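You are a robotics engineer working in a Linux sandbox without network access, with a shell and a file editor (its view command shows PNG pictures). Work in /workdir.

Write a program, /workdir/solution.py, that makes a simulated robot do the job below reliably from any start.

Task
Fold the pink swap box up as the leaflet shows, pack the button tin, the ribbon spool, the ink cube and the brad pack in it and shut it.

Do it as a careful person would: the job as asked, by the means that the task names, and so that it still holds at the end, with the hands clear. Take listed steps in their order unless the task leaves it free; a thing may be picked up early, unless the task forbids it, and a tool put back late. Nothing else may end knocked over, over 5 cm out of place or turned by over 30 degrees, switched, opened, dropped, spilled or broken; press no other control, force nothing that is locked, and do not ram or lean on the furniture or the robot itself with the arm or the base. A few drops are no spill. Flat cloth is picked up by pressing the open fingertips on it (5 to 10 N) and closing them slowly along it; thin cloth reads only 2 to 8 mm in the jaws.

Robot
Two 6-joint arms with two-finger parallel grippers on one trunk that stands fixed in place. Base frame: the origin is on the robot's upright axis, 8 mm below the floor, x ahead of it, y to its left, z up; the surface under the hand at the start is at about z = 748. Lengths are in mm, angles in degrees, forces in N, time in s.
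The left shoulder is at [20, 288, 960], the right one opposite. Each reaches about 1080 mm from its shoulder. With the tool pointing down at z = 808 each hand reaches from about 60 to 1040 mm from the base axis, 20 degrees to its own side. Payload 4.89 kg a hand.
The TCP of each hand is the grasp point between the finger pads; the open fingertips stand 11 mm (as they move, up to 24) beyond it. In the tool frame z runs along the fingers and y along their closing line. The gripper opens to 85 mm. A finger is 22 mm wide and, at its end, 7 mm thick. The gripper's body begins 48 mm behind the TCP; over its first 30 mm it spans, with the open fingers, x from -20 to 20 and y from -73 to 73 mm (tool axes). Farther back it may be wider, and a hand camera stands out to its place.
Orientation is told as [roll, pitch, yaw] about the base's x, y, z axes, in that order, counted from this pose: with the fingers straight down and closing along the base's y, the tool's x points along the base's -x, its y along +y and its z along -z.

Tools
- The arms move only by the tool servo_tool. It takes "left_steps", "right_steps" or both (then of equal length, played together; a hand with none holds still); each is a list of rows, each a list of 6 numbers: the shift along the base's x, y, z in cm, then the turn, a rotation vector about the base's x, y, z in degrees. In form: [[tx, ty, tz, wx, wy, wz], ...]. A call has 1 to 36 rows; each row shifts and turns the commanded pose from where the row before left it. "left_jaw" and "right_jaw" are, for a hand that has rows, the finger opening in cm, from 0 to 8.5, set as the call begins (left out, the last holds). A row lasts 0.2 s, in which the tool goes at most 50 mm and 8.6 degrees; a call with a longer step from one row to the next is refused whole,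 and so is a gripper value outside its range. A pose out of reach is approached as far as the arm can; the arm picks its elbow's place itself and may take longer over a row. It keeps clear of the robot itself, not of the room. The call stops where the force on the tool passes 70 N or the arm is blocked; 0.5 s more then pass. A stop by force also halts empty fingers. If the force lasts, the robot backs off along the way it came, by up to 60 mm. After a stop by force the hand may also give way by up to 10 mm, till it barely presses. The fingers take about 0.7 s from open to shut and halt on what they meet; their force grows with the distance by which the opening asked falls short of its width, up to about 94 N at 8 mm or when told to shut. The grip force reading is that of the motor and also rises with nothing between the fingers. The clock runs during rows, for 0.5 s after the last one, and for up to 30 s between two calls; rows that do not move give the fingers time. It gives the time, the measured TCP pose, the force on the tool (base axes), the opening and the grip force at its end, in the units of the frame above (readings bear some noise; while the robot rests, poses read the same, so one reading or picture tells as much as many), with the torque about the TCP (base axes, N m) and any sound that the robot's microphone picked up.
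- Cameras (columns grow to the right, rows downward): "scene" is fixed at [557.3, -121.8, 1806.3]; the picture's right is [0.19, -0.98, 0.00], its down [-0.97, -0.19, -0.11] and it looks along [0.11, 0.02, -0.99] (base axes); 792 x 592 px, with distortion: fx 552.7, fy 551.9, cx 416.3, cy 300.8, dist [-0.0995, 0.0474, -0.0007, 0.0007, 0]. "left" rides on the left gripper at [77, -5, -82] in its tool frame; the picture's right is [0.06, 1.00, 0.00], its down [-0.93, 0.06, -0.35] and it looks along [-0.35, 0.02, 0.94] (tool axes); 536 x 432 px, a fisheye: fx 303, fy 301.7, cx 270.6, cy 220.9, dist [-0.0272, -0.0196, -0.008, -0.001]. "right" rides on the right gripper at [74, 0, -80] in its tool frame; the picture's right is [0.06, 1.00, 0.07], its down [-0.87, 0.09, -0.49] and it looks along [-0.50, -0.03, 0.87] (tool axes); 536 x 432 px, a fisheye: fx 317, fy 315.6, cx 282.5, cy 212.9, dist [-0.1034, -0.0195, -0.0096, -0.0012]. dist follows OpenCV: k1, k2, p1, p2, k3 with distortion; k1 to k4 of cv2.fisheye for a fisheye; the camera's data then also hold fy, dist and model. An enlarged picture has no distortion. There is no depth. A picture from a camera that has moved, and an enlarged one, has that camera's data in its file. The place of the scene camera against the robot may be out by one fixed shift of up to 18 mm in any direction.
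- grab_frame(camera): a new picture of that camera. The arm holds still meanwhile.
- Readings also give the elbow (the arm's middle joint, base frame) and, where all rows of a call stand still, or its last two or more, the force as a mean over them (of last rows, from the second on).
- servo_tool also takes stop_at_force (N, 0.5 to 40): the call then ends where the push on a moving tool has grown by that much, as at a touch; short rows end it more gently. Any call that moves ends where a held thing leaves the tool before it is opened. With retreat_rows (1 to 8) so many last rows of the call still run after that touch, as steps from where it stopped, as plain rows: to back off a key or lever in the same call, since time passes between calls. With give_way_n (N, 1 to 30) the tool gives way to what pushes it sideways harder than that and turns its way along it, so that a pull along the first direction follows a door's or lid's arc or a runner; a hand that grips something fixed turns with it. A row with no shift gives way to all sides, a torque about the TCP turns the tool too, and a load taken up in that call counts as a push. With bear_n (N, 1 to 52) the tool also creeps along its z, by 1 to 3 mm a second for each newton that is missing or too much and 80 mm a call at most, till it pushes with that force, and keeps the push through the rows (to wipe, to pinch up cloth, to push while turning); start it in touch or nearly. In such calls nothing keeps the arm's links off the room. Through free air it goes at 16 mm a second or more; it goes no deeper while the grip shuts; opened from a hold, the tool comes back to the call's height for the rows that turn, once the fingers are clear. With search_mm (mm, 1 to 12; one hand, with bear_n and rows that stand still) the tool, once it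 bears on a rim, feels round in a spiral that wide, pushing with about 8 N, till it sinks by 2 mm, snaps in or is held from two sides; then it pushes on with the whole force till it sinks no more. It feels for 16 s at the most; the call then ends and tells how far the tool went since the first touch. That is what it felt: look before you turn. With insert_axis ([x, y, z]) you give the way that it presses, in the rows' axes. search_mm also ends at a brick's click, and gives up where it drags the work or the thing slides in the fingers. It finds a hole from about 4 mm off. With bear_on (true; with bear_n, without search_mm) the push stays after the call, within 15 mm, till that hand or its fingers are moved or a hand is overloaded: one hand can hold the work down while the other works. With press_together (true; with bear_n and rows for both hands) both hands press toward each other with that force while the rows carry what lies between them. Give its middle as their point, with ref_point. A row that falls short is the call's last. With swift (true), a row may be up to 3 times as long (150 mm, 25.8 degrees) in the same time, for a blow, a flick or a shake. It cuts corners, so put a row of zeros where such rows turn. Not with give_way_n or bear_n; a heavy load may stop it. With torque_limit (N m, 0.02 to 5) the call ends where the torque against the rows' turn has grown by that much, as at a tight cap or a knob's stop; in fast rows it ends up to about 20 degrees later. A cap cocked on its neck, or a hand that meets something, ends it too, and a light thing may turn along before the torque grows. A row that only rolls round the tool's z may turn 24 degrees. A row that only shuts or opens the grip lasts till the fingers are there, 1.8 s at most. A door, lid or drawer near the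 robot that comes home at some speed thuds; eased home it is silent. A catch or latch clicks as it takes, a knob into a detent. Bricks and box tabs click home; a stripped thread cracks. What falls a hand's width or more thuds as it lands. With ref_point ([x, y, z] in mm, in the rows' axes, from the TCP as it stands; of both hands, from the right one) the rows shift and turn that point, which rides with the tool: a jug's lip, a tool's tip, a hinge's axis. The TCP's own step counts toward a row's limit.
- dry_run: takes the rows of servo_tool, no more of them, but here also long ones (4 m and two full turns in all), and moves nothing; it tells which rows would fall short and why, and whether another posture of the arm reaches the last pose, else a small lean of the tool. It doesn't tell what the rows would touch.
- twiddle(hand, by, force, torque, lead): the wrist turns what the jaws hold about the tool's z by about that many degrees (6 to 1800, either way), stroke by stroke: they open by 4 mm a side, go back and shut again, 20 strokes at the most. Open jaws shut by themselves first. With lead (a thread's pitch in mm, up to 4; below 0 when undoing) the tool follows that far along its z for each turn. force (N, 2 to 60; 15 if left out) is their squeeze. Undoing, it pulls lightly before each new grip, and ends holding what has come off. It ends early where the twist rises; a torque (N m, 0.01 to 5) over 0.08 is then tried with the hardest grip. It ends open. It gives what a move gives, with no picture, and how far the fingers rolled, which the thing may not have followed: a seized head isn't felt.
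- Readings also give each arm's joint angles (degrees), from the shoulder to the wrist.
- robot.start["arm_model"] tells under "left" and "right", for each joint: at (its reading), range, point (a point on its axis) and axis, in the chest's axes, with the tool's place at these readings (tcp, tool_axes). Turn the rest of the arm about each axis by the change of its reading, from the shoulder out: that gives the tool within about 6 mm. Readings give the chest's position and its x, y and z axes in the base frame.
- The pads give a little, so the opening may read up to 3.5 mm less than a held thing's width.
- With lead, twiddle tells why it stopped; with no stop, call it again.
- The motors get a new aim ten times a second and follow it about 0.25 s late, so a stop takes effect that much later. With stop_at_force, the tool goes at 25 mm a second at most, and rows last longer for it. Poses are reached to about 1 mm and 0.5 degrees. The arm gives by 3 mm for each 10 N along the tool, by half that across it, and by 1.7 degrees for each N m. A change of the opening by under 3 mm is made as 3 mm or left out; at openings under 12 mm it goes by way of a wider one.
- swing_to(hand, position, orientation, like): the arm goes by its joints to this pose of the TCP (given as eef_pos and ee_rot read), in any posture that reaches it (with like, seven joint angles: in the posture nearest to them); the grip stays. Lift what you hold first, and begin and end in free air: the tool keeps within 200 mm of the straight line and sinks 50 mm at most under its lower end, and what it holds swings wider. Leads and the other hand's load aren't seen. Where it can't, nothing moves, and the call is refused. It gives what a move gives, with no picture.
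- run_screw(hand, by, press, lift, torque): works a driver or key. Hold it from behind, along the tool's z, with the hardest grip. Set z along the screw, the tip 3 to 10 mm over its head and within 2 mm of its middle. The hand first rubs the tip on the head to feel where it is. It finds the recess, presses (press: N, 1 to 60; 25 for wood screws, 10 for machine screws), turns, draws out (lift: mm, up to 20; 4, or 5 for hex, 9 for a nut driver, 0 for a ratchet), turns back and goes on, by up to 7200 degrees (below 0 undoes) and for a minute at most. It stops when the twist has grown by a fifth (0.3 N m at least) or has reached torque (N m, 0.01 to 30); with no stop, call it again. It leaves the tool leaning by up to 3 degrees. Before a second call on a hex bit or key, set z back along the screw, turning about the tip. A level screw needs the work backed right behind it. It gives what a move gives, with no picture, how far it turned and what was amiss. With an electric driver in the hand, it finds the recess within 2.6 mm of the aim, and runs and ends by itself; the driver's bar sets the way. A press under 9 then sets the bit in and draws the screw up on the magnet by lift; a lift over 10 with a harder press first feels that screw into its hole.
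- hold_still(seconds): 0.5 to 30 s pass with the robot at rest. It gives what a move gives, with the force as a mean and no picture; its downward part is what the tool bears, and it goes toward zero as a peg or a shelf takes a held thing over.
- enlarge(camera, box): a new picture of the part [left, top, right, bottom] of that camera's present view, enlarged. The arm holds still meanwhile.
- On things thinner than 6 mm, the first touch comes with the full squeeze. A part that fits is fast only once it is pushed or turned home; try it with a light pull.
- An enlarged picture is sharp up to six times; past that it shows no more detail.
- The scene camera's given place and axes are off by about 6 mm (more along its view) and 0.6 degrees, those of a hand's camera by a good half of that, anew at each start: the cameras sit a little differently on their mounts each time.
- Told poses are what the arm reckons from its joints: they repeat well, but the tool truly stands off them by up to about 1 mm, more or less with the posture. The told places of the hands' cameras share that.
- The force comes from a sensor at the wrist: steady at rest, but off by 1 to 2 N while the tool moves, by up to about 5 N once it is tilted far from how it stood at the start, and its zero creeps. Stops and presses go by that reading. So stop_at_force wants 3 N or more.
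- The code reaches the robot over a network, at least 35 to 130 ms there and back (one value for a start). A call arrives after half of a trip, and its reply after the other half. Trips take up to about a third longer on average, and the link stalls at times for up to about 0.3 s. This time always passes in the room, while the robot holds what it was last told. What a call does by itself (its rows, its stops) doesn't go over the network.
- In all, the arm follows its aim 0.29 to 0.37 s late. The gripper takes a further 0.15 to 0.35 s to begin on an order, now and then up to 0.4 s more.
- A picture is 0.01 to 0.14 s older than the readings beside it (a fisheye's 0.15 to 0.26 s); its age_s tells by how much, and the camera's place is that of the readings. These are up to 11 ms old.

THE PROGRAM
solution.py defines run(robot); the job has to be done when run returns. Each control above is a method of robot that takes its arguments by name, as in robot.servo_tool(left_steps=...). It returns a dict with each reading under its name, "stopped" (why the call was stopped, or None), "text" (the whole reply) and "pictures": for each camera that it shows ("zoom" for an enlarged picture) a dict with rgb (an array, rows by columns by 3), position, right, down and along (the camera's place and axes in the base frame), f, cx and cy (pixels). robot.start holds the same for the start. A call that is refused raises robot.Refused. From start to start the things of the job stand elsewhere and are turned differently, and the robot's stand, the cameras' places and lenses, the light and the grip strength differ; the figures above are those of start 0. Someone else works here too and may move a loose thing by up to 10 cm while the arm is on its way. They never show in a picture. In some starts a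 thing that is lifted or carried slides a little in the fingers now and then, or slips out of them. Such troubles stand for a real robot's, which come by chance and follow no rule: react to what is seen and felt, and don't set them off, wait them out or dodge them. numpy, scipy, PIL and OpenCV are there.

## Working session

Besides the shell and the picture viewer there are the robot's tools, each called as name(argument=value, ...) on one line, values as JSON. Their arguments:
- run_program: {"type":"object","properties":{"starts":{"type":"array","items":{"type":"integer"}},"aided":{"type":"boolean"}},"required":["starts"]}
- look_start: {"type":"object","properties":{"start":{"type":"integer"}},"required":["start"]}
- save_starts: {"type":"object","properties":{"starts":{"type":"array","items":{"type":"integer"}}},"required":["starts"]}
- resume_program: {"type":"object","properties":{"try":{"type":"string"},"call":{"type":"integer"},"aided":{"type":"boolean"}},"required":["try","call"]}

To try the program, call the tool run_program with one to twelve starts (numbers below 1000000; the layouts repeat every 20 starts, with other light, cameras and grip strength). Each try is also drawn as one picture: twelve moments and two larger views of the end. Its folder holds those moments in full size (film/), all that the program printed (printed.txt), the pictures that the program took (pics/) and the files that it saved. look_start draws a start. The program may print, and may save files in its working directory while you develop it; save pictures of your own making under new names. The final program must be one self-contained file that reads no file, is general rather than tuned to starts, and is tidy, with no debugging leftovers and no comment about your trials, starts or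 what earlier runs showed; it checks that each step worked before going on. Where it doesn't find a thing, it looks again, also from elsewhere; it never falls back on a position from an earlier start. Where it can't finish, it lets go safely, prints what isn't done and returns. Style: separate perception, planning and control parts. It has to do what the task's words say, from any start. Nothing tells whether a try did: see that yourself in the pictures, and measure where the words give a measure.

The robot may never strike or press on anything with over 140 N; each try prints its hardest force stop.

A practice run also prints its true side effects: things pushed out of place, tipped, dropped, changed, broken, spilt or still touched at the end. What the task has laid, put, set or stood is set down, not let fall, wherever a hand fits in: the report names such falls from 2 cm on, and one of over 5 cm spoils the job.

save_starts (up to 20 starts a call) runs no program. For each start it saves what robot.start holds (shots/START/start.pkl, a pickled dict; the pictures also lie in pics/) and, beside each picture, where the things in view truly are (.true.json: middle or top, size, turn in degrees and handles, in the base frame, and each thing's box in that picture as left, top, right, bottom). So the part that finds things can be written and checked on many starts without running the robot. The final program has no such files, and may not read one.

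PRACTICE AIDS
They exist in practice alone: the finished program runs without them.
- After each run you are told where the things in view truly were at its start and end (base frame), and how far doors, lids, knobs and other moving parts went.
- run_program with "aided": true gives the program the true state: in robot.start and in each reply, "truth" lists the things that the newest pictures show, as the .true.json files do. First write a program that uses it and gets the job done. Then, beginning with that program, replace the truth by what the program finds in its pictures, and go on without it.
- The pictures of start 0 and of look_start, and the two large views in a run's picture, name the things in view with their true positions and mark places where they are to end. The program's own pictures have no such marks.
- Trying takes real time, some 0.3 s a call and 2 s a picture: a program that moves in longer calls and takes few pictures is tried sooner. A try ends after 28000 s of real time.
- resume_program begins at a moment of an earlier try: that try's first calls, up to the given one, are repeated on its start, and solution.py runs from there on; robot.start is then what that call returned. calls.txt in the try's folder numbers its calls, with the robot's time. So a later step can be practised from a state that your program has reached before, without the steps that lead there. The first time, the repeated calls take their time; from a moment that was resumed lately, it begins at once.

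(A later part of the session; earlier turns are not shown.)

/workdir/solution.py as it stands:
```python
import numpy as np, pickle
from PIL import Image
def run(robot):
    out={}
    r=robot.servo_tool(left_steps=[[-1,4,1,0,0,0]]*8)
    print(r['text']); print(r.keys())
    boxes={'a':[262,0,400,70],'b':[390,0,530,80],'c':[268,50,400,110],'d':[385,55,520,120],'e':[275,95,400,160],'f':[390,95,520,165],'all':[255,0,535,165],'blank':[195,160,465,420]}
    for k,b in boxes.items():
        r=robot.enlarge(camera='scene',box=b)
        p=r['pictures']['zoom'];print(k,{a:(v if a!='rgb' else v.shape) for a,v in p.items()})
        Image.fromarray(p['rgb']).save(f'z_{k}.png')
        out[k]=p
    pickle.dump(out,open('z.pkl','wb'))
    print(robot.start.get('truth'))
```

```bash
cd /workdir && cat > dev/lib0.py <<'E'
import numpy as np, pickle, cv2, json
from scipy.spatial.transform import Rotation as Rot
np.set_printoptions(precision=1,suppress=True,linewidth=200)
R0=np.diag([-1.,1,-1])
def rot(axis,deg):
    a=np.array(axis,float);return Rot.from_rotvec(a/np.linalg.norm(a)*np.radians(deg)).as_matrix()
def unit(v):
    v=np.array(v,float);return v/np.linalg.norm(v)
def frame(z,x):
    z=unit(z);x=np.array(x,float);x=unit(x-z*(x@z));return np.stack([x,np.cross(z,x),z],1)
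class Bot:
    def __init__(s,robot):
        s.robot=robot;s.r=robot.start;s.cmd={h:s.pose(h) for h in('left','right')};s.n=0
    def pose(s,h):
        return np.array(s.r[h+'_eef_pos'],float),Rot.from_euler('xyz',s.r[h+'_ee_rot'],degrees=True).as_matrix()@R0
    def f(s,h): return np.array(s.r[h+'_ft_force'])
    def play(s,tracks,jaw={},**kw):
        n=max(len(t) for t in tracks.values())
        rows={}
        for h,t in tracks.items():
            t=list(t)+[t[-1]]*(n-len(t));p,R=s.cmd[h];rows[h]=[]
            for q,Q in t:
                rows[h].append([*((q-p)/10).tolist(),*Rot.from_matrix(Q@R.T).as_rotvec(degrees=True).tolist()]);p,R=q,Q
            s.cmd[h]=(p,R)
        for i in range(0,n,36):
            a={h+'_steps':r[i:i+36] for h,r in rows.items()}
            if i==0:a.update({h+'_jaw':v/10 for h,v in jaw.items()})
            s.r=s.robot.servo_tool(**a,**kw);s.n+=1
            extra=[l for l in s.r['text'].split('\n') if not l.startswith(('left','right','chest','t:'))]
            if extra: print('   >>',extra)
            if s.r['stopped'] or kw:
                for h in tracks:s.cmd[h]=s.pose(h)
            if s.r['stopped']: break
        return s.r
    def track(s,h,way,step=45,turn=8):
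        p,R=s.cmd[h];out=[]
        for q,Q in way:
            q=np.array(q,float);w=Rot.from_matrix(Q@R.T).as_rotvec(degrees=True)
            n=max(1,int(np.ceil(max(np.linalg.norm(q-p)/step,np.linalg.norm(w)/turn))))
            out+=[(p+(q-p)*k/n,Rot.from_rotvec(w*k/n,degrees=True).as_matrix()@R) for k in range(1,n+1)];p,R=q,Q
        return out
    def go(s,ways,step=45,turn=8,jaw={},**kw):
        return s.play({h:s.track(h,w,step,turn) for h,w in ways.items()},jaw,**kw)
    def by(s,h,d,**kw):
        p,R=s.cmd[h];return s.go({h:[(p+d,R)]},**kw)
    def zoom(s,P,half,name,cam='scene'):
        c=s.robot.start['pictures']['scene'] if 'scene' in s.robot.start.get('pictures',{}) else None
        if c is None:
            c=s.robot.grab_frame(camera='scene')['pictures']['scene'];s.n+=1;s.robot.start.setdefault('pictures',{})['scene']=c
        d=np.array(P)-c['position'];z=d@c['along'];u=c['f']*(d@c['right'])/z+c['cx'];v=c['f']*(d@c['down'])/z+c['cy'];k=half*c['f']/z
        r=s.robot.enlarge(camera='scene',box=[int(max(0,u-k*4/3)),int(max(0,v-k)),int(min(792,u+k*4/3)),int(min(592,v+k))]);s.n+=1
        s.save(r['pictures']['zoom'],name);s.tr=r.get('truth');return r
    def snap(s,cam,name):
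        r=s.robot.grab_frame(camera=cam);s.n+=1;s.save(r['pictures'][cam],name);s.tr=r.get('truth');return r
    def save(s,p,name):
        cv2.imwrite(name+'.jpg',p['rgb'][...,::-1]);pickle.dump(p,open(name+'.pkl','wb'))
def angles(tr):
    out=[]
    for x in tr or []:
        if 'moves' in x: out.append(''.join(w[0] for w in x['name'][14:].split())+'=%g'%x['now'])
        elif x['name']=='pink swap box': out.append('box%s yaw%g tilt%g'%([int(v) for v in x['centre']],x['yaw'],x['tilt']))
    return ' '.join(out)
E
cat dev/lib0.py - > solution.py <<'E'
def run(robot):
    b=Bot(robot)
    b.go({'left':[([450,500,1050],R0)]})
    P=np.array([640,-120,1150.])
    Rh=frame([0,1,0],[-1,0,0])
    b.go({'right':[(P,Rh)]});print(b.r['text'])
    b.zoom(P-[0,110,0],130,'g_side_open')
    Rh2=frame([0,1,0],[0,0,1])
    b.go({'right':[(P,Rh2)]});print(b.pose('right'),Rh2)
    b.zoom(P-[0,50,0],90,'g_front_open')
    for j in (40,0):
        b.go({'right':[(P,Rh2)]},jaw={'right':j});print(b.r['right_opening'],b.r['right_grasp_force'],b.r['t'])
        b.zoom(P-[0,50,0],90,f'g_front_{j}')
    b.go({'right':[([600,-210,1000],R0),([600,-210,785],R0)]})
    print(angles(b.r.get('truth')))
    def rep(t): print(t,b.r['t'],b.cmd['right'][0],b.pose('right')[0],b.f('right'),b.r['stopped'],b.r['right_opening'])
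    rep('above')
    for j in (0,20,40,60,85):
        b.go({'right':[([600,-210,780],R0)]*4},jaw={'right':j});rep('above')
        b.by('right',[0,0,-30],step=2,stop_at_force=4);rep('touch')
        b.by('right',[0,0,0]);rep('zero')
        b.by('right',[0,0,-2]);rep('-2')
        b.by('right',[0,0,0]);rep('zero')
        b.by('right',[0,0,0]);rep('zero')
        b.by('left',[0,0,1]);rep('other')
        b.by('right',[0,0,-2]);rep('-2')
        b.by('right',[0,0,2]);rep('+2')
        b.by('right',[0,0,2]);rep('+2')
        b.by('right',[0,0,2]);rep('+2')
E
```

```text
(no output)
```

run_program(starts=[0], aided=true)

```text
start 0: the program ran to its end; ended at 74 s after 65 calls; force stops 0; side effects: none; picture: runs/004_start0/film.png
truly, at the start (base frame, mm): pink swap box middle [647.0, 40.0, 749.0], turned -36.0 degrees; button tin middle [781.0, -318.0, 763.0], turned -160.0 degrees; pink swap box inside top [648.0, 41.0, 751.0], turned -36.0 degrees; ribbon spool middle [644.0, -390.0, 763.0], turned 150.0 degrees; ink cube middle [686.0, -268.0, 763.0], turned -159.0 degrees; brad pack middle [728.0, -400.0, 762.0], turned 73.0 degrees; pink swap box left side middle [553.0, 108.0, 749.0], turned to 0.0 degrees (shut 90.0, open 0.0); pink swap box left back ear middle [615.0, 194.0, 749.0], turned to 0.0 degrees (shut 90.0, open 0.0); pink swap box left front ear middle [490.0, 21.0, 749.0], turned to -0.0 degrees (shut 90.0, open 0.0); pink swap box back wall middle [710.0, 126.0, 749.0], turned to -0.0 degrees (shut 90.0, open 0.0); pink swap box front wall middle [585.0, -47.0, 749.0], turned to -0.0 degrees (shut 90.0, open 0.0); pink swap box left lid wing middle [685.0, 274.0, 749.0], turned to 0.0 degrees (shut 90.0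, open 0.0); supplies board middle [711.0, -353.0, 750.0], turned 154.0 degrees; pink swap box wall top middle [568.0, -70.0, 749.0], turned to -0.0 degrees (shut 90.0, open 0.0); pink swap box inner wall middle [552.0, -92.0, 749.0], turned to -0.0 degrees (shut 90.0, open 0.0); pink swap box lid middle [770.0, 209.0, 749.0], turned to 0.0 degrees (shut 90.0, open 0.0)
truly, at the end (base frame, mm): pink swap box middle [648.0, 40.0, 749.0], turned -36.0 degrees; button tin middle [781.0, -318.0, 763.0], turned -160.0 degrees; pink swap box inside top [649.0, 42.0, 751.0], turned -36.0 degrees; ribbon spool middle [644.0, -390.0, 763.0], turned 150.0 degrees; ink cube middle [686.0, -268.0, 763.0], turned -159.0 degrees; brad pack middle [728.0, -400.0, 762.0], turned 73.0 degrees; pink swap box right front ear middle [679.0, -115.0, 749.0], turned to 0.0 degrees (shut 90.0, open 0.0); pink swap box inner wall middle [552.0, -92.0, 749.0], turned to -0.0 degrees (shut 90.0, open 0.0); pink swap box wall top middle [568.0, -69.0, 749.0], turned to -0.0 degrees (shut 90.0, open 0.0); pink swap box front wall middle [585.0, -46.0, 749.0], turned to 0.0 degrees (shut 90.0, open 0.0); supplies board middle [711.0, -353.0, 750.0], turned 154.0 degrees; pink swap box right side middle [742.0, -28.0, 749.0], turned to 0.0 degrees (shut 90.0, open 0.0); pink swap box left front ear middle [490.0, 22.0, 749.0], turned to 0.0 degrees (shut 90.0, open 0.0); pink swap box left side middle [553.0, 109.0, 749.0], turned to -0.0 degrees (shut 90.0, open 0.0); pink swap box right back ear middle [804.0, 58.0, 749.0], turned to 0.0 degrees (shut 90.0, open 0.0); pink swap box back wall middle [710.0, 127.0, 749.0], turned to -0.0 degrees (shut 90.0, open 0.0)
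truly, parts that move: pink swap box left side turns from 90 (shut) to 0 (open) degrees: 0 at the start, 0 to 0 on the way, -0 at the end; pink swap box left back ear turns from 90 (shut) to 0 (open) degrees: 0 at the start, 0 to 0 on the way, 0 at the end; pink swap box left front ear turns from 90 (shut) to 0 (open) degrees: -0 at the start, -0 to -0 on the way, 0 at the end; pink swap box back wall turns from 90 (shut) to 0 (open) degrees: -0 at the start, -0 to -0 on the way, -0 at the end; pink swap box front wall turns from 90 (shut) to 0 (open) degrees: -0 at the start, -0 to -0 on the way, 0 at the end; pink swap box left lid wing turns from 90 (shut) to 0 (open) degrees: 0 at the start, 0 to 0 on the way, 0 at the end; pink swap box wall top turns from 90 (shut) to 0 (open) degrees: -0 at the start, -0 to -0 on the way, -0 at the end; pink swap box inner wall turns from 90 (shut) to 0 (open) degrees: -0 at the start, -0 to -0 on the way, -0 at the end
10.4  772. ] [-0.2  0.1  0.1] None 40.1
above 51.6 [ 600. -210.  780.] [ 600.2 -210.3  780.2] [0.2 0.3 0. ] None 60.0
   >> ["stopped in row 9 (right hand): the force on the tool changed by as much as was asked; the commanded pose now lies on the row's line, as far along as the tool got"]
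touch 53.9 [ 600.2 -210.   766.5] [ 600.2 -210.   766.5] [-0.2  0.1  0.7] stopped in row 9 (right hand): the force on the tool changed by as much as was asked; the commanded pose now lies on the row's line, as far along as the tool got 60.0
zero 54.7 [ 600.2 -210.   766.5] [ 600.2 -210.   766.6] [-0.1  0.1  0.5] None 60.0
-2 55.6 [ 600.2 -210.   764.5] [ 600.3 -210.   766.5] [-1.6 -0.6  5.1] None 60.0
zero 56.5 [ 600.2 -210.   764.5] [ 600.3 -210.   766.5] [-1.4 -0.6  5.1] None 60.0
zero 57.4 [ 600.2 -210.   764.5] [ 600.3 -210.   766.5] [-1.4 -0.1  5.2] None 60.0
other 58.2 [ 600.2 -210.   764.5] [ 600.3 -210.   766.5] [-1.1 -0.2  5. ] None 60.0
-2 59.1 [ 600.2 -210.   762.5] [ 600.3 -209.9  766.4] [-2.8 -0.3 10.2] None 60.0
+2 60.0 [ 600.2 -210.   764.5] [ 600.3 -210.   766.5] [-1.4 -0.3  5.4] None 60.0
+2 60.8 [ 600.2 -210.   766.5] [ 600.3 -210.   766.5] [-0.1 -0.3  0.4] None 60.0
+2 61.7 [ 600.2 -210.   768.5] [ 600.3 -210.1  768.5] [-0.1  0.   0. ] None 60.0
above 63.1 [ 600. -210.  780.] [ 599.5 -210.4  779.6] [-0.1 -0.3 -0.2] None 84.7
   >> ["stopped in row 13 (right hand): the force on the tool changed by as much as was asked; the commanded pose now lies on the row's line, as far along as the tool got"]
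touch 66.2 [ 599.7 -210.   759.4] [ 599.7 -210.   759.4] [-0.1 -0.2  0.8] stopped in row 13 (right hand): the force on the tool changed by as much as was asked; the commanded pose now lies on the row's line, as far along as the tool got 84.7
zero 67.1 [ 599.7 -210.   759.4] [ 599.7 -210.1  759.6] [ 0.1 -0.2  0.5] None 84.7
-2 68.0 [ 599.7 -210.   757.4] [ 599.5 -210.2  758.5] [-0.2 -0.1  2.3] None 85.2
zero 68.8 [ 599.7 -210.   757.4] [ 599.5 -210.2  758.5] [ 0.  -0.2  3.2] None 85.2
zero 69.7 [ 599.7 -210.   757.4] [ 599.5 -210.2  758.5] [-0.2 -0.3  2.7] None 85.2
other 70.5 [ 599.7 -210.   757.4] [ 599.5 -210.2  758.5] [0.  0.  2.9] None 85.2
-2 71.4 [ 599.7 -210.   755.4] [ 599.5 -210.1  758.3] [-1.3  0.   7.9] None 85.2
+2 72.3 [ 599.7 -210.   757.4] [ 599.5 -210.2  758.4] [-0.4 -0.8  3.5] None 85.2
+2 73.1 [ 599.7 -210.   759.4] [ 599.4 -210.2  759.3] [ 0.1 -0.1  0. ] None 84.7
+2 74.0 [ 599.7 -210.   761.4] [ 599.6 -210.3  761.3] [-0.5 -0.5  0. ] None 84.7
```

```bash
cd /workdir/runs/004_start0 && grep -E "^touch|right_j|allow|box" printed.txt | cut -c1-100; sed -n 24,38p printed.txt | cut -c1-100; cat > /workdir/dev/mont.py <<'E'
import sys,glob,cv2,numpy as np,os
# usage: mont.py cols width files...
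cols=int(sys.argv[1]);w=int(sys.argv[2]);fs=sys.argv[3:]
h=w*3//4;rows=(len(fs)+cols-1)//cols
M=np.zeros((rows*h,cols*w,3),'uint8')
for i,f in enumerate(fs):
    im=cv2.resize(cv2.imread(f),(w,h),interpolation=cv2.INTER_AREA)
    im=(255*np.clip(im/max(60,np.percentile(im,99.5)),0,1)**0.8).astype('uint8')
    cv2.putText(im,os.path.basename(f)[:-4],(4,16),0,0.55,(0,0,0),3);cv2.putText(im,os.path.basename(f)[:-4],(4,16),0,0.55,(255,255,255),1)
    M[i//cols*h:i//cols*h+h,i%cols*w:i%cols*w+w]=im
cv2.imwrite('/workdir/dev/m.png',M)
E
python3 /workdir/dev/mont.py 2 792 g_side_open.jpg g_front_open.jpg g_front_40.jpg g_front_0.jpg
```

```text
right_joint angles: [-7.7, 25.6, 0.0, 78.0, 14.9, 7.6, -88.7]
right joints allow a turn about the tool's z of: [270.0, -90.0]
box[647, 40, 749] yaw-36 tilt0 rfe=-0 iw=-0 wt=-0 fw=-0 rs=0 lfe=-0 ls=0 rbe=0 bw=-0
touch 20.0 [ 599.6 -210.7  771.4] [ 599.6 -210.7  771.4] [ 0.4 -0.2  0.3] stopped in row 6 (right ha
touch 31.1 [ 600.  -209.5  771.6] [ 600.  -209.5  771.6] [ 0.1 -0.2  1. ] stopped in row 7 (right ha
touch 42.3 [ 600.4 -210.2  769.9] [ 600.4 -210.2  769.9] [-0.2 -0.4  1. ] stopped in row 7 (right ha
touch 53.9 [ 600.2 -210.   766.5] [ 600.2 -210.   766.5] [-0.2  0.1  0.7] stopped in row 9 (right ha
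touch 66.2 [ 599.7 -210.   759.4] [ 599.7 -210.   759.4] [-0.1 -0.2  0.8] stopped in row 13 (right h
 [0. 0. 1.]
 [1. 0. 0.]]
40.3 0.0 10.5
0.0 70.7 12.0
box[647, 40, 749] yaw-36 tilt0 rfe=-0 iw=-0 wt=-0 fw=-0 rs=0 lfe=-0 ls=0 rbe=0 bw=-0
above 16.8 [ 600. -210.  785.] [ 599.7 -210.9  784.2] [ 0.  -0.2  0.9] None 0.0
above 18.2 [ 600. -210.  780.] [ 599.6 -210.8  779.3] [-0.1 -0.4  0.5] None 0.0
   >> ["stopped in row 6 (right hand): the force on the tool changed by as much as was asked; the co
touch 20.0 [ 599.6 -210.7  771.4] [ 599.6 -210.7  771.4] [ 0.4 -0.2  0.3] stopped in row 6 (right ha
zero 20.8 [ 599.6 -210.7  771.4] [ 599.7 -210.7  771.4] [ 0.3 -0.4  0.3] None 0.0
-2 21.7 [ 599.6 -210.7  769.4] [ 599.7 -210.7  771.4] [-0.8 -1.   4.9] None 0.0
zero 22.6 [ 599.6 -210.7  769.4] [ 599.7 -210.7  771.4] [-0.9 -0.3  5. ] None 0.0
zero 23.4 [ 599.6 -210.7  769.4] [ 599.7 -210.7  771.4] [-0.7 -0.6  4.8] None 0.0
other 24.3 [ 599.6 -210.7  769.4] [ 599.7 -210.7  771.4] [-0.6 -0.8  4.8] None 0.0
-2 25.1 [ 599.6 -210.7  767.4] [ 599.7 -210.7  771.4] [-2.2 -1.  10. ] None 0.0
```

View /workdir/dev/m.png

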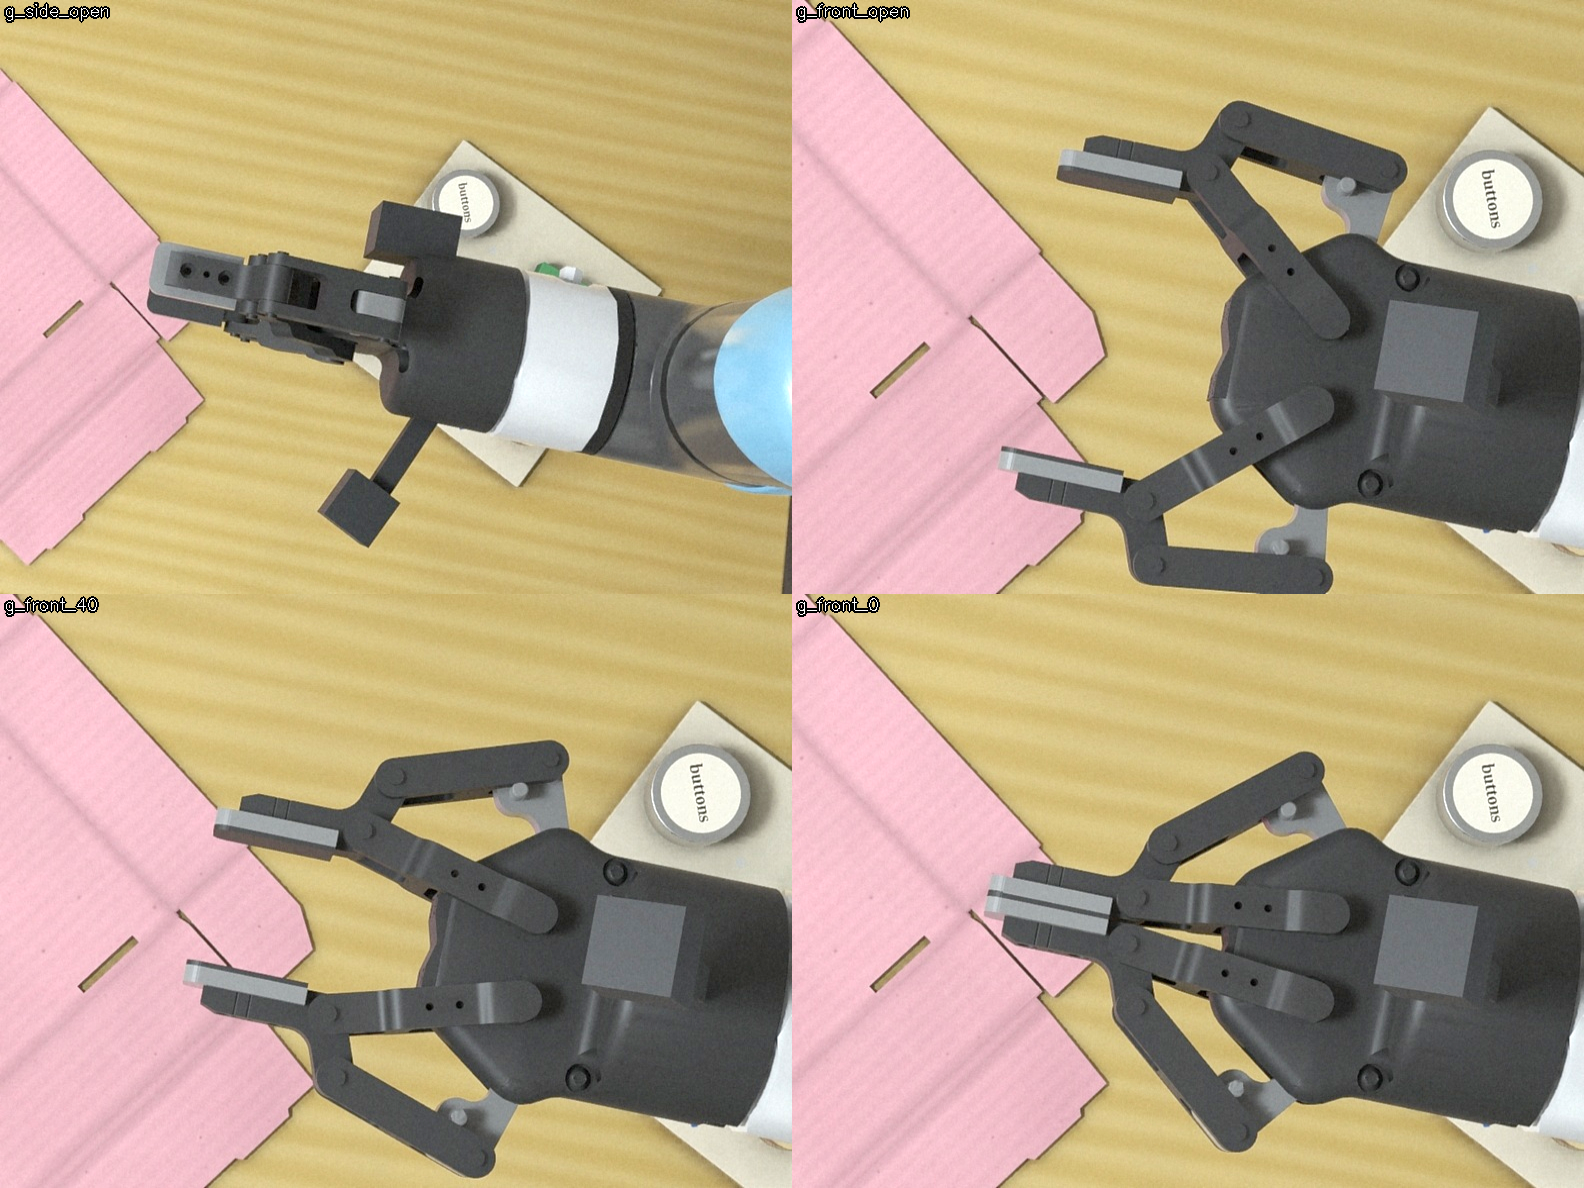

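```bash
cd /workdir && cat >> dev/lib0.py <<'E'
PIV={'back wall':(0,81.5),'front wall':(0,-81.5),'left side':(-91.5,0),'right side':(91.5,0)}
FLAT={'left back ear':(-116.4,106.3),'right back ear':(116.4,106.3),'left front ear':(-116.5,-107.4),'right front ear':(116.5,-107.4),'inner wall':(0,-162.9),'lid':(0,208.3),'left lid wing':(-106.1,211.6),'right lid wing':(106.1,211.6),'lid flap':(0,305.5),'wall top':(0,-135.1)}
class Box:
    def __init__(s,tr,z0=None,flat=False):
        A=[];Bq=[]
        for x in tr:
            n=x['name'][14:]
            if x['name']=='pink swap box':A.append((0,0));Bq.append(x['centre'][:2]);zz=x['foot_top_z'][0];y0=x['yaw']
            elif n in PIV:A.append(PIV[n]);Bq.append(x['pivot'][:2])
            elif flat and n in FLAT:A.append(FLAT[n]);Bq.append(x['centre'][:2])
        A=np.array(A,float)@[1,1j];Bq=np.array(Bq,float)@[1,1j]
        a=np.angle(np.sum((Bq-Bq.mean())*np.conj(A-A.mean()))+3300*np.exp(1j*np.radians(y0)));c=Bq.mean()-A.mean()*np.exp(1j*a)
        s.yaw=np.degrees(a);s.R=rot([0,0,1],s.yaw);s.c=np.array([c.real,c.imag,zz if z0 is None else z0])
    def pose(s,pt,R,off=(0,0,23.7)):
        Q=s.R@R;return s.c+s.R@np.array(pt,float)-Q@np.array(off,float),Q
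    def local(s,pose,off=(0,0,23.7)):
        return s.R.T@(pose[0]+pose[1]@np.array(off,float)-s.c)
def lean(dirdeg,tilt,camdeg):
    """tool whose body leans toward dirdeg by tilt, camera toward camdeg"""
    d=np.radians(dirdeg)
    return rot([-np.sin(d),np.cos(d),0],tilt)@rot([0,0,1],camdeg-180)@R0
E
cat dev/lib0.py - > solution.py <<'E'
def run(robot):
    b=Bot(robot);B=Box(robot.start['truth'],747.7,True);print(B.c,B.yaw)
    def rep(t,off=(11,0,23.7)): print(t,B.local(b.pose('right'),off),B.R.T@b.f('right'),B.R.T@b.f('left'),angles(b.r['truth'])[:60])
    L=lean(180,25,180);Rr=lean(0,0,180);off=(11,0,23.7)
    b.go({'left':[B.pose([-50,0,60],L),B.pose([-50,0,15],L)],'right':[B.pose([150,0,150],Rr,off),B.pose([150,0,10],Rr,off)]},jaw={'left':0,'right':0})
    b.by('left',[0,0,-20],step=3,stop_at_force=4)
    b.by('left',[0,0,-7],step=3)
    b.by('right',[0,0,-20],step=2,stop_at_force=4);rep('table')
    b.by('right',[0,0,1.2]);rep('up')
    b.by('right',B.R@[-15,0,0],step=1.5,stop_at_force=4);rep('edge')
    e=B.local(b.pose('right'),off);r=50.5-1.0;hx=e[0]-50.5
    def at(a,r=r): return B.pose([hx+r*np.cos(np.radians(a)),0,e[2]+r*np.sin(np.radians(a))],Rr,off)
    for a in (0,3,6,10,15,20,25,30,35,40,45):
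        b.go({'right':[at(a)]});rep(a)
    b.zoom(B.c,170,'a')
    b.go({'right':[at(45,65)]});rep('rel')
    for i in range(3):
        b.r=robot.hold_still(seconds=3);rep('wait')
    b.go({'right':[B.pose([160,0,30],Rr,off),B.pose([160,0,8],Rr,off)]})
    for x in (140,130,120,110,100,94,100,110,120,130):
        b.go({'right':[B.pose([x,0,8 if x>125 else 22],Rr,off)]},step=10);rep(x)
    b.zoom(B.c,170,'b')
    for x in (110,100,90,80,70,60,65,70,75,80,85,90,100,120):
        b.go({'right':[B.pose([x,0,32],Rr,off)]},step=10);rep(x)
    for i in range(4):
        b.r=robot.hold_still(seconds=10);rep('wait')
    b.zoom(B.c,170,'c')
    print(' '*3000)
E
```

```text
(no output)
```

run_program(starts=[0], aided=true)

```text
start 0: the program ran to its end; ended at 100 s after 53 calls; force stops 0; side effects: swap is still touched; picture: runs/005_start0/film.png
truly, at the start (base frame, mm): pink swap box middle [647.0, 40.0, 749.0], turned -36.0 degrees; button tin middle [781.0, -318.0, 763.0], turned -160.0 degrees; pink swap box inside top [648.0, 41.0, 751.0], turned -36.0 degrees; ribbon spool middle [644.0, -390.0, 763.0], turned 150.0 degrees; ink cube middle [686.0, -268.0, 763.0], turned -159.0 degrees; brad pack middle [728.0, -400.0, 762.0], turned 73.0 degrees; pink swap box left side middle [553.0, 108.0, 749.0], turned to 0.0 degrees (shut 90.0, open 0.0); pink swap box left back ear middle [615.0, 194.0, 749.0], turned to 0.0 degrees (shut 90.0, open 0.0); pink swap box left front ear middle [490.0, 21.0, 749.0], turned to -0.0 degrees (shut 90.0, open 0.0); pink swap box back wall middle [710.0, 126.0, 749.0], turned to -0.0 degrees (shut 90.0, open 0.0); pink swap box front wall middle [585.0, -47.0, 749.0], turned to -0.0 degrees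 (shut 90.0, open 0.0); pink swap box left lid wing middle [685.0, 274.0, 749.0], turned to 0.0 degrees (shut 90.0, open 0.0); supplies board middle [711.0, -353.0, 750.0], turned 154.0 degrees; pink swap box wall top middle [568.0, -70.0, 749.0], turned to -0.0 degrees (shut 90.0, open 0.0); pink swap box inner wall middle [552.0, -92.0, 749.0], turned to -0.0 degrees (shut 90.0, open 0.0); pink swap box lid middle [770.0, 209.0, 749.0], turned to 0.0 degrees (shut 90.0, open 0.0)
truly, at the end (base frame, mm): pink swap box middle [645.0, 42.0, 749.0], turned -36.0 degrees; button tin middle [781.0, -318.0, 763.0], turned -160.0 degrees; pink swap box inside top [646.0, 43.0, 751.0], turned -36.0 degrees; ribbon spool middle [644.0, -390.0, 763.0], turned 150.0 degrees; ink cube middle [686.0, -268.0, 763.0], turned -159.0 degrees; brad pack middle [728.0, -400.0, 762.0], turned 73.0 degrees; pink swap box right side middle [740.0, -27.0, 749.0], turned to -0.0 degrees (shut 90.0, open 0.0); pink swap box left side middle [551.0, 111.0, 749.0], turned to 0.0 degrees (shut 90.0, open 0.0); pink swap box right front ear middle [676.0, -114.0, 749.0], turned to 0.0 degrees (shut 90.0, open 0.0); pink swap box right back ear middle [802.0, 59.0, 749.0], turned to 0.0 degrees (shut 90.0, open 0.0); pink swap box front wall middle [582.0, -44.0, 749.0], turned to 0.0 degrees (shut 90.0, open 0.0); pink swap box back wall middle [708.0, 128.0, 749.0], turned to -0.0 degrees (shut 90.0, open 0.0); pink swap box left back ear middle [614.0, 196.0, 749.0], turned to -0.0 degrees (shut 90.0, open 0.0); pink swap box left front ear middle [488.0, 24.0, 749.0], turned to -0.0 degrees (shut 90.0, open 0.0); pink swap box wall top middle [566.0, -67.0, 749.0], turned to -0.0 degrees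 (shut 90.0, open 0.0); pink swap box inner wall middle [549.0, -90.0, 749.0], turned to 0.0 degrees (shut 90.0, open 0.0)
truly, parts that move: pink swap box left side turns from 90 (shut) to 0 (open) degrees: 0 at the start, 0 to 0 on the way, 0 at the end; pink swap box left back ear turns from 90 (shut) to 0 (open) degrees: 0 at the start, 0 to 0 on the way, -0 at the end; pink swap box left front ear turns from 90 (shut) to 0 (open) degrees: -0 at the start, -0 to -0 on the way, -0 at the end; pink swap box back wall turns from 90 (shut) to 0 (open) degrees: -0 at the start, -0 to -0 on the way, -0 at the end; pink swap box front wall turns from 90 (shut) to 0 (open) degrees: -0 at the start, -0 to -0 on the way, 0 at the end; pink swap box left lid wing turns from 90 (shut) to 0 (open) degrees: 0 at the start, 0 to 0 on the way, 0 at the end; pink swap box wall top turns from 90 (shut) to 0 (open) degrees: -0 at the start, -0 to -0 on the way, -0 at the end; pink swap box inner wall turns from 90 (shut) to 0 (open) degrees: -0 at the start, -0 to -0 on the way, 0 at the end
```

```bash
cd /workdir; cat > last.sh <<'E'
#!/bin/bash
ls -d /workdir/runs/* | sort -V | tail -${1:-1} | head -1
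E
chmod +x last.sh; cd $(./last.sh); cut -c1-150 printed.txt; python3 /workdir/dev/mont.py 3 600 a.jpg b.jpg c.jpg
```

```text
[647.3  40.  747.7] -35.83093629082409
   >> ["stopped in row 5 (left hand): the force on the tool changed by as much as was asked; the commanded pose now lies on the row's line, as far alo
   >> ["stopped in row 8 (right hand): the force on the tool changed by as much as was asked; the commanded pose now lies on the row's line, as far al
table [150.2  -0.4   0.2] [ 0.5 -0.   0.3] [-0.1 -0.9  1.7] box[648, 40, 749] yaw-36 tilt0 rs=0 ls=0 rbe=0 rfe=0 lbe=0 l
up [150.6  -0.5   1.1] [ 0.2 -0.4 -0.1] [ 0.1 -0.5  1.9] box[648, 40, 749] yaw-36 tilt0 rs=0 ls=0 rbe=0 rfe=0 lbe=0 l
   >> ["stopped in row 10 (right hand): the force on the tool changed by as much as was asked; the commanded pose now lies on the row's line, as far a
edge [139.7   0.4   0.3] [-0.   0.2  0.1] [-0.3 -0.6  0.7] box[645, 42, 749] yaw-36 tilt0 rs=-0 ls=0 rbe=0 rfe=0 fw=0 b
0 [139.2  -0.6   0.5] [ 0.1 -0.1  0.1] [-0.3 -0.7  0.4] box[645, 42, 749] yaw-36 tilt0 rs=-0 ls=0 rbe=0 rfe=0 fw=0 b
3 [139.1  -0.5   3.5] [ 0.1 -0.2  0. ] [ 0.  -0.7  0.6] box[645, 42, 749] yaw-36 tilt0 rs=-0 ls=0 rbe=0 rfe=0 fw=0 b
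6 [139.2  -0.6   5.6] [ 0.4 -0.1 -0.1] [-0.1 -0.6  0.5] box[645, 42, 749] yaw-36 tilt0 rs=-0 ls=0 rbe=0 rfe=0 fw=0 b
10 [137.8  -0.7   8.8] [ 0.   0.1 -0.4] [-0.1 -0.7  0.4] box[645, 42, 749] yaw-36 tilt0 rs=-0 ls=0 rbe=0 rfe=0 fw=0 b
15 [137.5  -0.5  13.3] [0.4 0.  0. ] [-0.2 -0.6  0.5] box[645, 42, 749] yaw-36 tilt0 rs=-0 ls=0 rbe=0 rfe=0 fw=0 b
20 [136.1  -0.8  17.5] [-0.2 -0.2 -0.1] [-0.2 -0.5  0.7] box[645, 42, 749] yaw-36 tilt0 rs=-0 ls=0 rbe=0 rfe=0 fw=0 b
25 [134.6  -0.8  21.7] [ 0.3 -0.  -0.1] [-0.2 -0.8  0.6] box[645, 42, 749] yaw-36 tilt0 rs=-0 ls=0 rbe=0 rfe=0 fw=0 b
30 [132.1  -0.1  25.5] [ 0.4 -0.2  0.1] [-0.2 -0.5  0.7] box[645, 42, 749] yaw-36 tilt0 rs=-0 ls=0 rbe=0 rfe=0 fw=0 b
35 [130.   -1.   28.6] [ 0.6 -0.  -0.1] [-0.2 -0.5  0.7] box[645, 42, 749] yaw-36 tilt0 rs=-0 ls=0 rfe=0 rbe=0 fw=0 b
40 [127.8  -0.6  33.1] [0.6 0.2 0.5] [-0.1 -0.7  0.5] box[645, 42, 749] yaw-36 tilt0 rs=-0 ls=0 rbe=0 rfe=0 fw=0 b
45 [124.8  -0.6  36.2] [0.2 0.1 0.4] [ 0.  -0.6  0.5] box[645, 42, 749] yaw-36 tilt0 rs=-0 ls=0 rbe=0 fw=0 rfe=0 b
rel [134.9  -0.2  46.8] [ 0.5 -0.2  0.2] [-0.3 -0.7  0.7] box[645, 42, 749] yaw-36 tilt0 ls=0 rs=-0 fw=0 bw=-0 lbe=0 l
wait [135.   -0.2  46.6] [0.4 0.1 0.2] [-0.1 -0.6  0.6] box[645, 42, 749] yaw-36 tilt0 ls=0 rs=-0 fw=0 bw=-0 lbe=0 l
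wait [135.   -0.2  46.6] [ 0.5 -0.4  0.2] [-0.3 -0.6  0.7] box[645, 42, 749] yaw-36 tilt0 ls=0 rs=-0 fw=0 bw=-0 lbe=0 l
wait [135.   -0.2  46.6] [ 0.7 -0.3  0.2] [-0.  -0.6  0.6] box[645, 42, 749] yaw-36 tilt0 ls=0 rs=-0 fw=0 bw=-0 lbe=0 l
140 [140.   -0.8   8.4] [ 0.3 -0.  -0.3] [-0.1 -0.8  0.7] box[645, 42, 749] yaw-36 tilt0 rs=-0 ls=0 rbe=0 rfe=0 fw=0 b
130 [130.6  -0.9   8.6] [ 0.1 -0.3  0.5] [-0.2 -1.   0.6] box[645, 42, 749] yaw-36 tilt0 rs=-0 ls=0 rbe=0 rfe=0 fw=0 b
120 [120.3  -0.7  22.6] [ 0.4  0.1 -0.2] [ 0.  -1.1  0.6] box[645, 42, 749] yaw-36 tilt0 rs=-0 ls=0 rbe=0 rfe=0 fw=0 b
110 [110.1  -0.2  22.4] [ 0.2 -0.1 -0.1] [-0.4 -0.9  0.5] box[645, 42, 749] yaw-36 tilt0 rs=-0 ls=0 rbe=0 rfe=0 fw=0 b
100 [100.5  -0.9  22.1] [ 0.4 -0.1  0.6] [-0.3 -1.   0.5] box[645, 42, 749] yaw-36 tilt0 rs=-0 ls=0 rfe=0 rbe=0 fw=0 b
94 [94.2 -0.6 22.4] [ 0.3 -0.2  0. ] [-0.1 -1.1  0.3] box[645, 42, 749] yaw-36 tilt0 rs=-0 ls=0 rbe=0 rfe=0 fw=0 b
100 [99.5 -0.5 22.1] [-0.1 -0.1  0.1] [-0.1 -0.8  0.2] box[645, 42, 749] yaw-36 tilt0 rs=-0 ls=0 rbe=0 rfe=0 fw=0 b
110 [109.7  -0.6  22.3] [-0.2 -0.2 -0.3] [-0.2 -1.   0.2] box[645, 42, 749] yaw-36 tilt0 rs=-0 ls=0 rbe=0 rfe=0 fw=0 b
120 [119.9  -1.1  22.1] [-0.2 -0.   0.1] [-0.2 -0.9  0.3] box[645, 42, 749] yaw-36 tilt0 rs=-0 ls=0 rfe=0 rbe=0 fw=0 b
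130 [130.   -0.4   8.6] [0.4 0.3 0.6] [ 0.  -0.9  0.3] box[645, 42, 749] yaw-36 tilt0 rs=-0 ls=0 rbe=0 rfe=0 fw=0 b
110 [110.   -0.4  32.7] [-0.2 -0.3 -0.3] [-0.1 -0.9  0.3] box[645, 42, 749] yaw-36 tilt0 rs=-0 ls=0 rbe=0 rfe=0 fw=0 b
100 [100.1  -1.   32. ] [ 0.5 -0.4 -0.1] [ 0.  -1.1  0.6] box[645, 42, 749] yaw-36 tilt0 rs=-0 ls=0 rfe=0 rbe=0 fw=0 b
90 [90.  -1.1 32.4] [-0.  -0.3  0.5] [-0.1 -0.9  0.3] box[645, 42, 749] yaw-36 tilt0 rs=-0 ls=0 rfe=0 rbe=0 fw=0 b
80 [80.  -0.5 32.2] [0.  0.3 0.2] [-0.2 -0.9  0.3] box[645, 42, 749] yaw-36 tilt0 rs=-0 ls=0 rbe=0 rfe=0 fw=0 b
70 [69.6 -0.7 32. ] [0.5 0.2 0.1] [-0.4 -0.9  0.5] box[645, 42, 749] yaw-36 tilt0 rs=-0 ls=0 fw=0 rfe=0 rbe=0 b
60 [60.  -1.3 32.8] [ 0.1 -0.4 -0.1] [-0.2 -0.6  0.3] box[645, 42, 749] yaw-36 tilt0 ls=0 rs=-0 fw=0 bw=-0 lbe=0 l
65 [64.7 -0.6 32.7] [-0.  -0.1 -0.1] [ 0.  -0.7  0.4] box[645, 42, 749] yaw-36 tilt0 ls=0 rs=-0 fw=0 bw=-0 lbe=0 l
70 [69.5 -0.7 32.3] [-0.7 -0.2  0.3] [-0.2 -0.9  0.6] box[645, 42, 749] yaw-36 tilt0 rs=-0 ls=0 fw=0 rfe=0 rbe=0 b
75 [74.9 -1.2 32.6] [-0.4 -0.2  0.1] [-0.3 -0.8  0.4] box[645, 42, 749] yaw-36 tilt0 rs=-0 ls=0 rfe=0 rbe=0 fw=0 b
80 [79.5 -0.6 32.5] [ 0.  -0.4  0. ] [-0.1 -0.8  0.5] box[645, 42, 749] yaw-36 tilt0 rs=-0 ls=0 rbe=0 rfe=0 fw=0 b
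85 [85.4 -1.1 32.7] [-0.3  0.  -0.1] [-0.1 -0.9  0.4] box[645, 42, 749] yaw-36 tilt0 rs=-0 ls=0 rfe=0 rbe=0 fw=0 b
90 [89.7 -0.6 32.8] [-0.1  0.   0. ] [ 0.1 -0.8  0.5] box[645, 42, 749] yaw-36 tilt0 rs=-0 ls=0 rbe=0 rfe=0 fw=0 b
100 [99.4 -1.  31.6] [-0.1 -0.6  0.5] [-0.1 -0.8  0.5] box[645, 42, 749] yaw-36 tilt0 rs=-0 ls=0 rfe=0 rbe=0 fw=0 b
120 [120.1  -1.   32.8] [-0.6 -0.2 -0.2] [-0.2 -1.   0.4] box[645, 42, 749] yaw-36 tilt0 rs=-0 ls=0 rfe=0 rbe=0 fw=0 b
wait [119.9  -0.8  32.8] [-0.7 -0.   0.2] [-0.2 -1.   0.6] box[645, 42, 749] yaw-36 tilt0 rs=-0 ls=0 rfe=0 rbe=0 fw=0 b
wait [119.9  -0.8  32.8] [-0.6  0.   0. ] [-0.1 -0.8  0.6] box[645, 42, 749] yaw-36 tilt0 rs=-0 ls=0 rfe=0 rbe=0 fw=0 b
wait [119.9  -0.8  32.8] [-0.5 -0.2  0.3] [-0.1 -0.9  0.7] box[645, 42, 749] yaw-36 tilt0 rs=-0 ls=0 rfe=0 rbe=0 fw=0 b
wait [119.9  -0.8  32.8] [-0.2 -0.4  0.3] [-0.2 -0.8  0.8] box[645, 42, 749] yaw-36 tilt0 rs=-0 ls=0 rfe=0 rbe=0 fw=0 b
                                                                                                                                                      
```

View /workdir/dev/m.png

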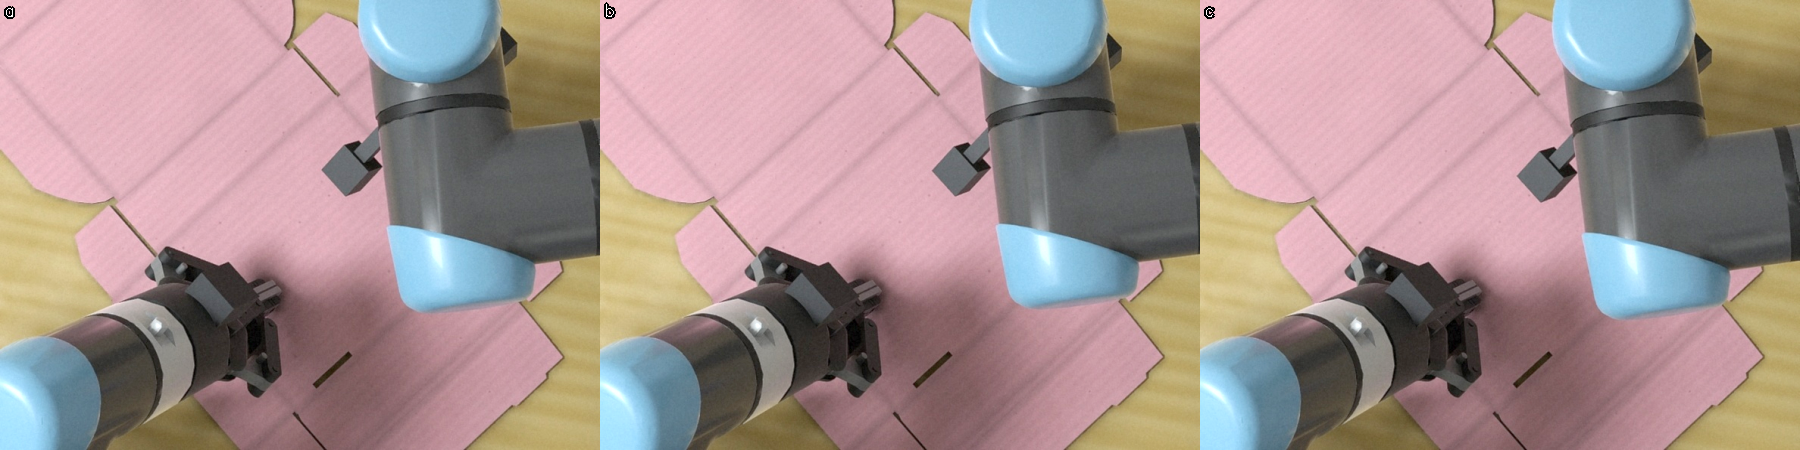

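```bash
cd /workdir && sed -i "s/            if extra: print('   >>',extra)/            extra=[l for l in extra if 'as much as was asked' not in l]\n            if extra: print('   >>',extra)/" dev/lib0.py
cat >> dev/lib0.py <<'E'
def ang(tr,keys):
    a=angles(tr).split();return ' '.join(w for w in a if w.split('=')[0] in keys.split())
def boxs(tr): return ' '.join(angles(tr).split()[:5])
E
cat dev/lib0.py - > solution.py <<'E'
def run(robot):
    b=Bot(robot);B=Box(robot.start['truth'],747.7,True)
    def rep(t,off=(11,0,23.7)): print(t,B.local(b.pose('right'),off),B.R.T@b.f('right'),B.R.T@b.f('left'),ang(b.r['truth'],'rs rbe'))
    L=lean(180,25,180);Rr=lean(0,0,180);off=(11,0,23.7)
    b.go({'left':[B.pose([-50,0,60],L),B.pose([-50,0,15],L)],'right':[B.pose([150,0,150],Rr,off),B.pose([147,0,6],Rr,off)]},jaw={'left':0,'right':0})
    b.by('right',[0,0,-20],step=2,stop_at_force=4);rep('table')
    b.by('left',[0,0,-20],step=3,stop_at_force=4)
    b.by('left',[0,0,-9],step=3);rep('hold')
    r=51-1.3;hx=91.5
    def at(a,r=r): return B.pose([hx+r*np.cos(np.radians(a)),0,0.5+r*np.sin(np.radians(a))],Rr,off)
    for a in (0,3,6,10,20,30,45):
        b.go({'right':[at(a)]},step=3);rep(a)
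    print(boxs(b.r['truth']))
    b.go({'right':[at(45,65)]});rep('rel')
    b.r=robot.hold_still(seconds=5);rep('wait')
    b.go({'right':[B.pose([160,0,30],Rr,off),B.pose([160,0,2],Rr,off)]})
    for x in (140,130,120,110,94,100,110,120,130):
        b.go({'right':[B.pose([x,0,2 if x>125 else 22],Rr,off)]},step=10);rep(x)
    for x in (100,80,70,60,65,70,80,90,100,120):
        b.go({'right':[B.pose([x,0,32],Rr,off)]},step=10);rep(x)
    for i in range(3):
        b.r=robot.hold_still(seconds=10);rep('wait')
    print(' '*3000)
E
```

```text
(no output)
```

run_program(starts=[0], aided=true)

```text
start 0: the program ran to its end; ended at 77 s after 36 calls; force stops 0; side effects: swap is still touched; picture: runs/006_start0/film.png
truly, at the start (base frame, mm): pink swap box middle [647.0, 40.0, 749.0], turned -36.0 degrees; button tin middle [781.0, -318.0, 763.0], turned -160.0 degrees; pink swap box inside top [648.0, 41.0, 751.0], turned -36.0 degrees; ribbon spool middle [644.0, -390.0, 763.0], turned 150.0 degrees; ink cube middle [686.0, -268.0, 763.0], turned -159.0 degrees; brad pack middle [728.0, -400.0, 762.0], turned 73.0 degrees; pink swap box left side middle [553.0, 108.0, 749.0], turned to 0.0 degrees (shut 90.0, open 0.0); pink swap box left back ear middle [615.0, 194.0, 749.0], turned to 0.0 degrees (shut 90.0, open 0.0); pink swap box left front ear middle [490.0, 21.0, 749.0], turned to -0.0 degrees (shut 90.0, open 0.0); pink swap box back wall middle [710.0, 126.0, 749.0], turned to -0.0 degrees (shut 90.0, open 0.0); pink swap box front wall middle [585.0, -47.0, 749.0], turned to -0.0 degrees (shut 90.0, open 0.0); pink swap box left lid wing middle [685.0, 274.0, 749.0], turned to 0.0 degrees (shut 90.0, open 0.0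); supplies board middle [711.0, -353.0, 750.0], turned 154.0 degrees; pink swap box wall top middle [568.0, -70.0, 749.0], turned to -0.0 degrees (shut 90.0, open 0.0); pink swap box inner wall middle [552.0, -92.0, 749.0], turned to -0.0 degrees (shut 90.0, open 0.0); pink swap box lid middle [770.0, 209.0, 749.0], turned to 0.0 degrees (shut 90.0, open 0.0)
truly, at the end (base frame, mm): pink swap box middle [648.0, 40.0, 749.0], turned -36.0 degrees; button tin middle [781.0, -318.0, 763.0], turned -160.0 degrees; pink swap box inside top [649.0, 41.0, 751.0], turned -36.0 degrees; ribbon spool middle [644.0, -390.0, 763.0], turned 150.0 degrees; ink cube middle [686.0, -268.0, 763.0], turned -159.0 degrees; brad pack middle [728.0, -400.0, 762.0], turned 73.0 degrees; pink swap box right side middle [743.0, -29.0, 749.0], turned to 0.0 degrees (shut 90.0, open 0.0); pink swap box left side middle [554.0, 108.0, 749.0], turned to 0.0 degrees (shut 90.0, open 0.0); pink swap box right back ear middle [805.0, 57.0, 749.0], turned to 0.0 degrees (shut 90.0, open 0.0); pink swap box right front ear middle [679.0, -116.0, 749.0], turned to 0.0 degrees (shut 90.0, open 0.0); pink swap box left back ear middle [616.0, 194.0, 749.0], turned to 0.0 degrees (shut 90.0, open 0.0); pink swap box left front ear middle [491.0, 21.0, 749.0], turned to -0.0 degrees (shut 90.0, open 0.0); pink swap box front wall middle [586.0, -47.0, 749.0], turned to 0.0 degrees (shut 90.0, open 0.0); pink swap box back wall middle [711.0, 126.0, 749.0], turned to 0.0 degrees (shut 90.0, open 0.0); pink swap box wall top middle [569.0, -70.0, 749.0], turned to -0.0 degrees (shut 90.0, open 0.0); pink swap box inner wall middle [552.0, -92.0, 749.0], turned to -0.0 degrees (shut 90.0, open 0.0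)
truly, parts that move: pink swap box left side turns from 90 (shut) to 0 (open) degrees: 0 at the start, 0 to 0 on the way, 0 at the end; pink swap box left back ear turns from 90 (shut) to 0 (open) degrees: 0 at the start, 0 to 0 on the way, 0 at the end; pink swap box left front ear turns from 90 (shut) to 0 (open) degrees: -0 at the start, -0 to -0 on the way, -0 at the end; pink swap box back wall turns from 90 (shut) to 0 (open) degrees: -0 at the start, -0 to -0 on the way, 0 at the end; pink swap box front wall turns from 90 (shut) to 0 (open) degrees: -0 at the start, -0 to -0 on the way, 0 at the end; pink swap box left lid wing turns from 90 (shut) to 0 (open) degrees: 0 at the start, 0 to 0 on the way, 0 at the end; pink swap box wall top turns from 90 (shut) to 0 (open) degrees: -0 at the start, -0 to -0 on the way, -0 at the end; pink swap box inner wall turns from 90 (shut) to 0 (open) degrees: -0 at the start, -0 to -0 on the way, -0 at the end
```

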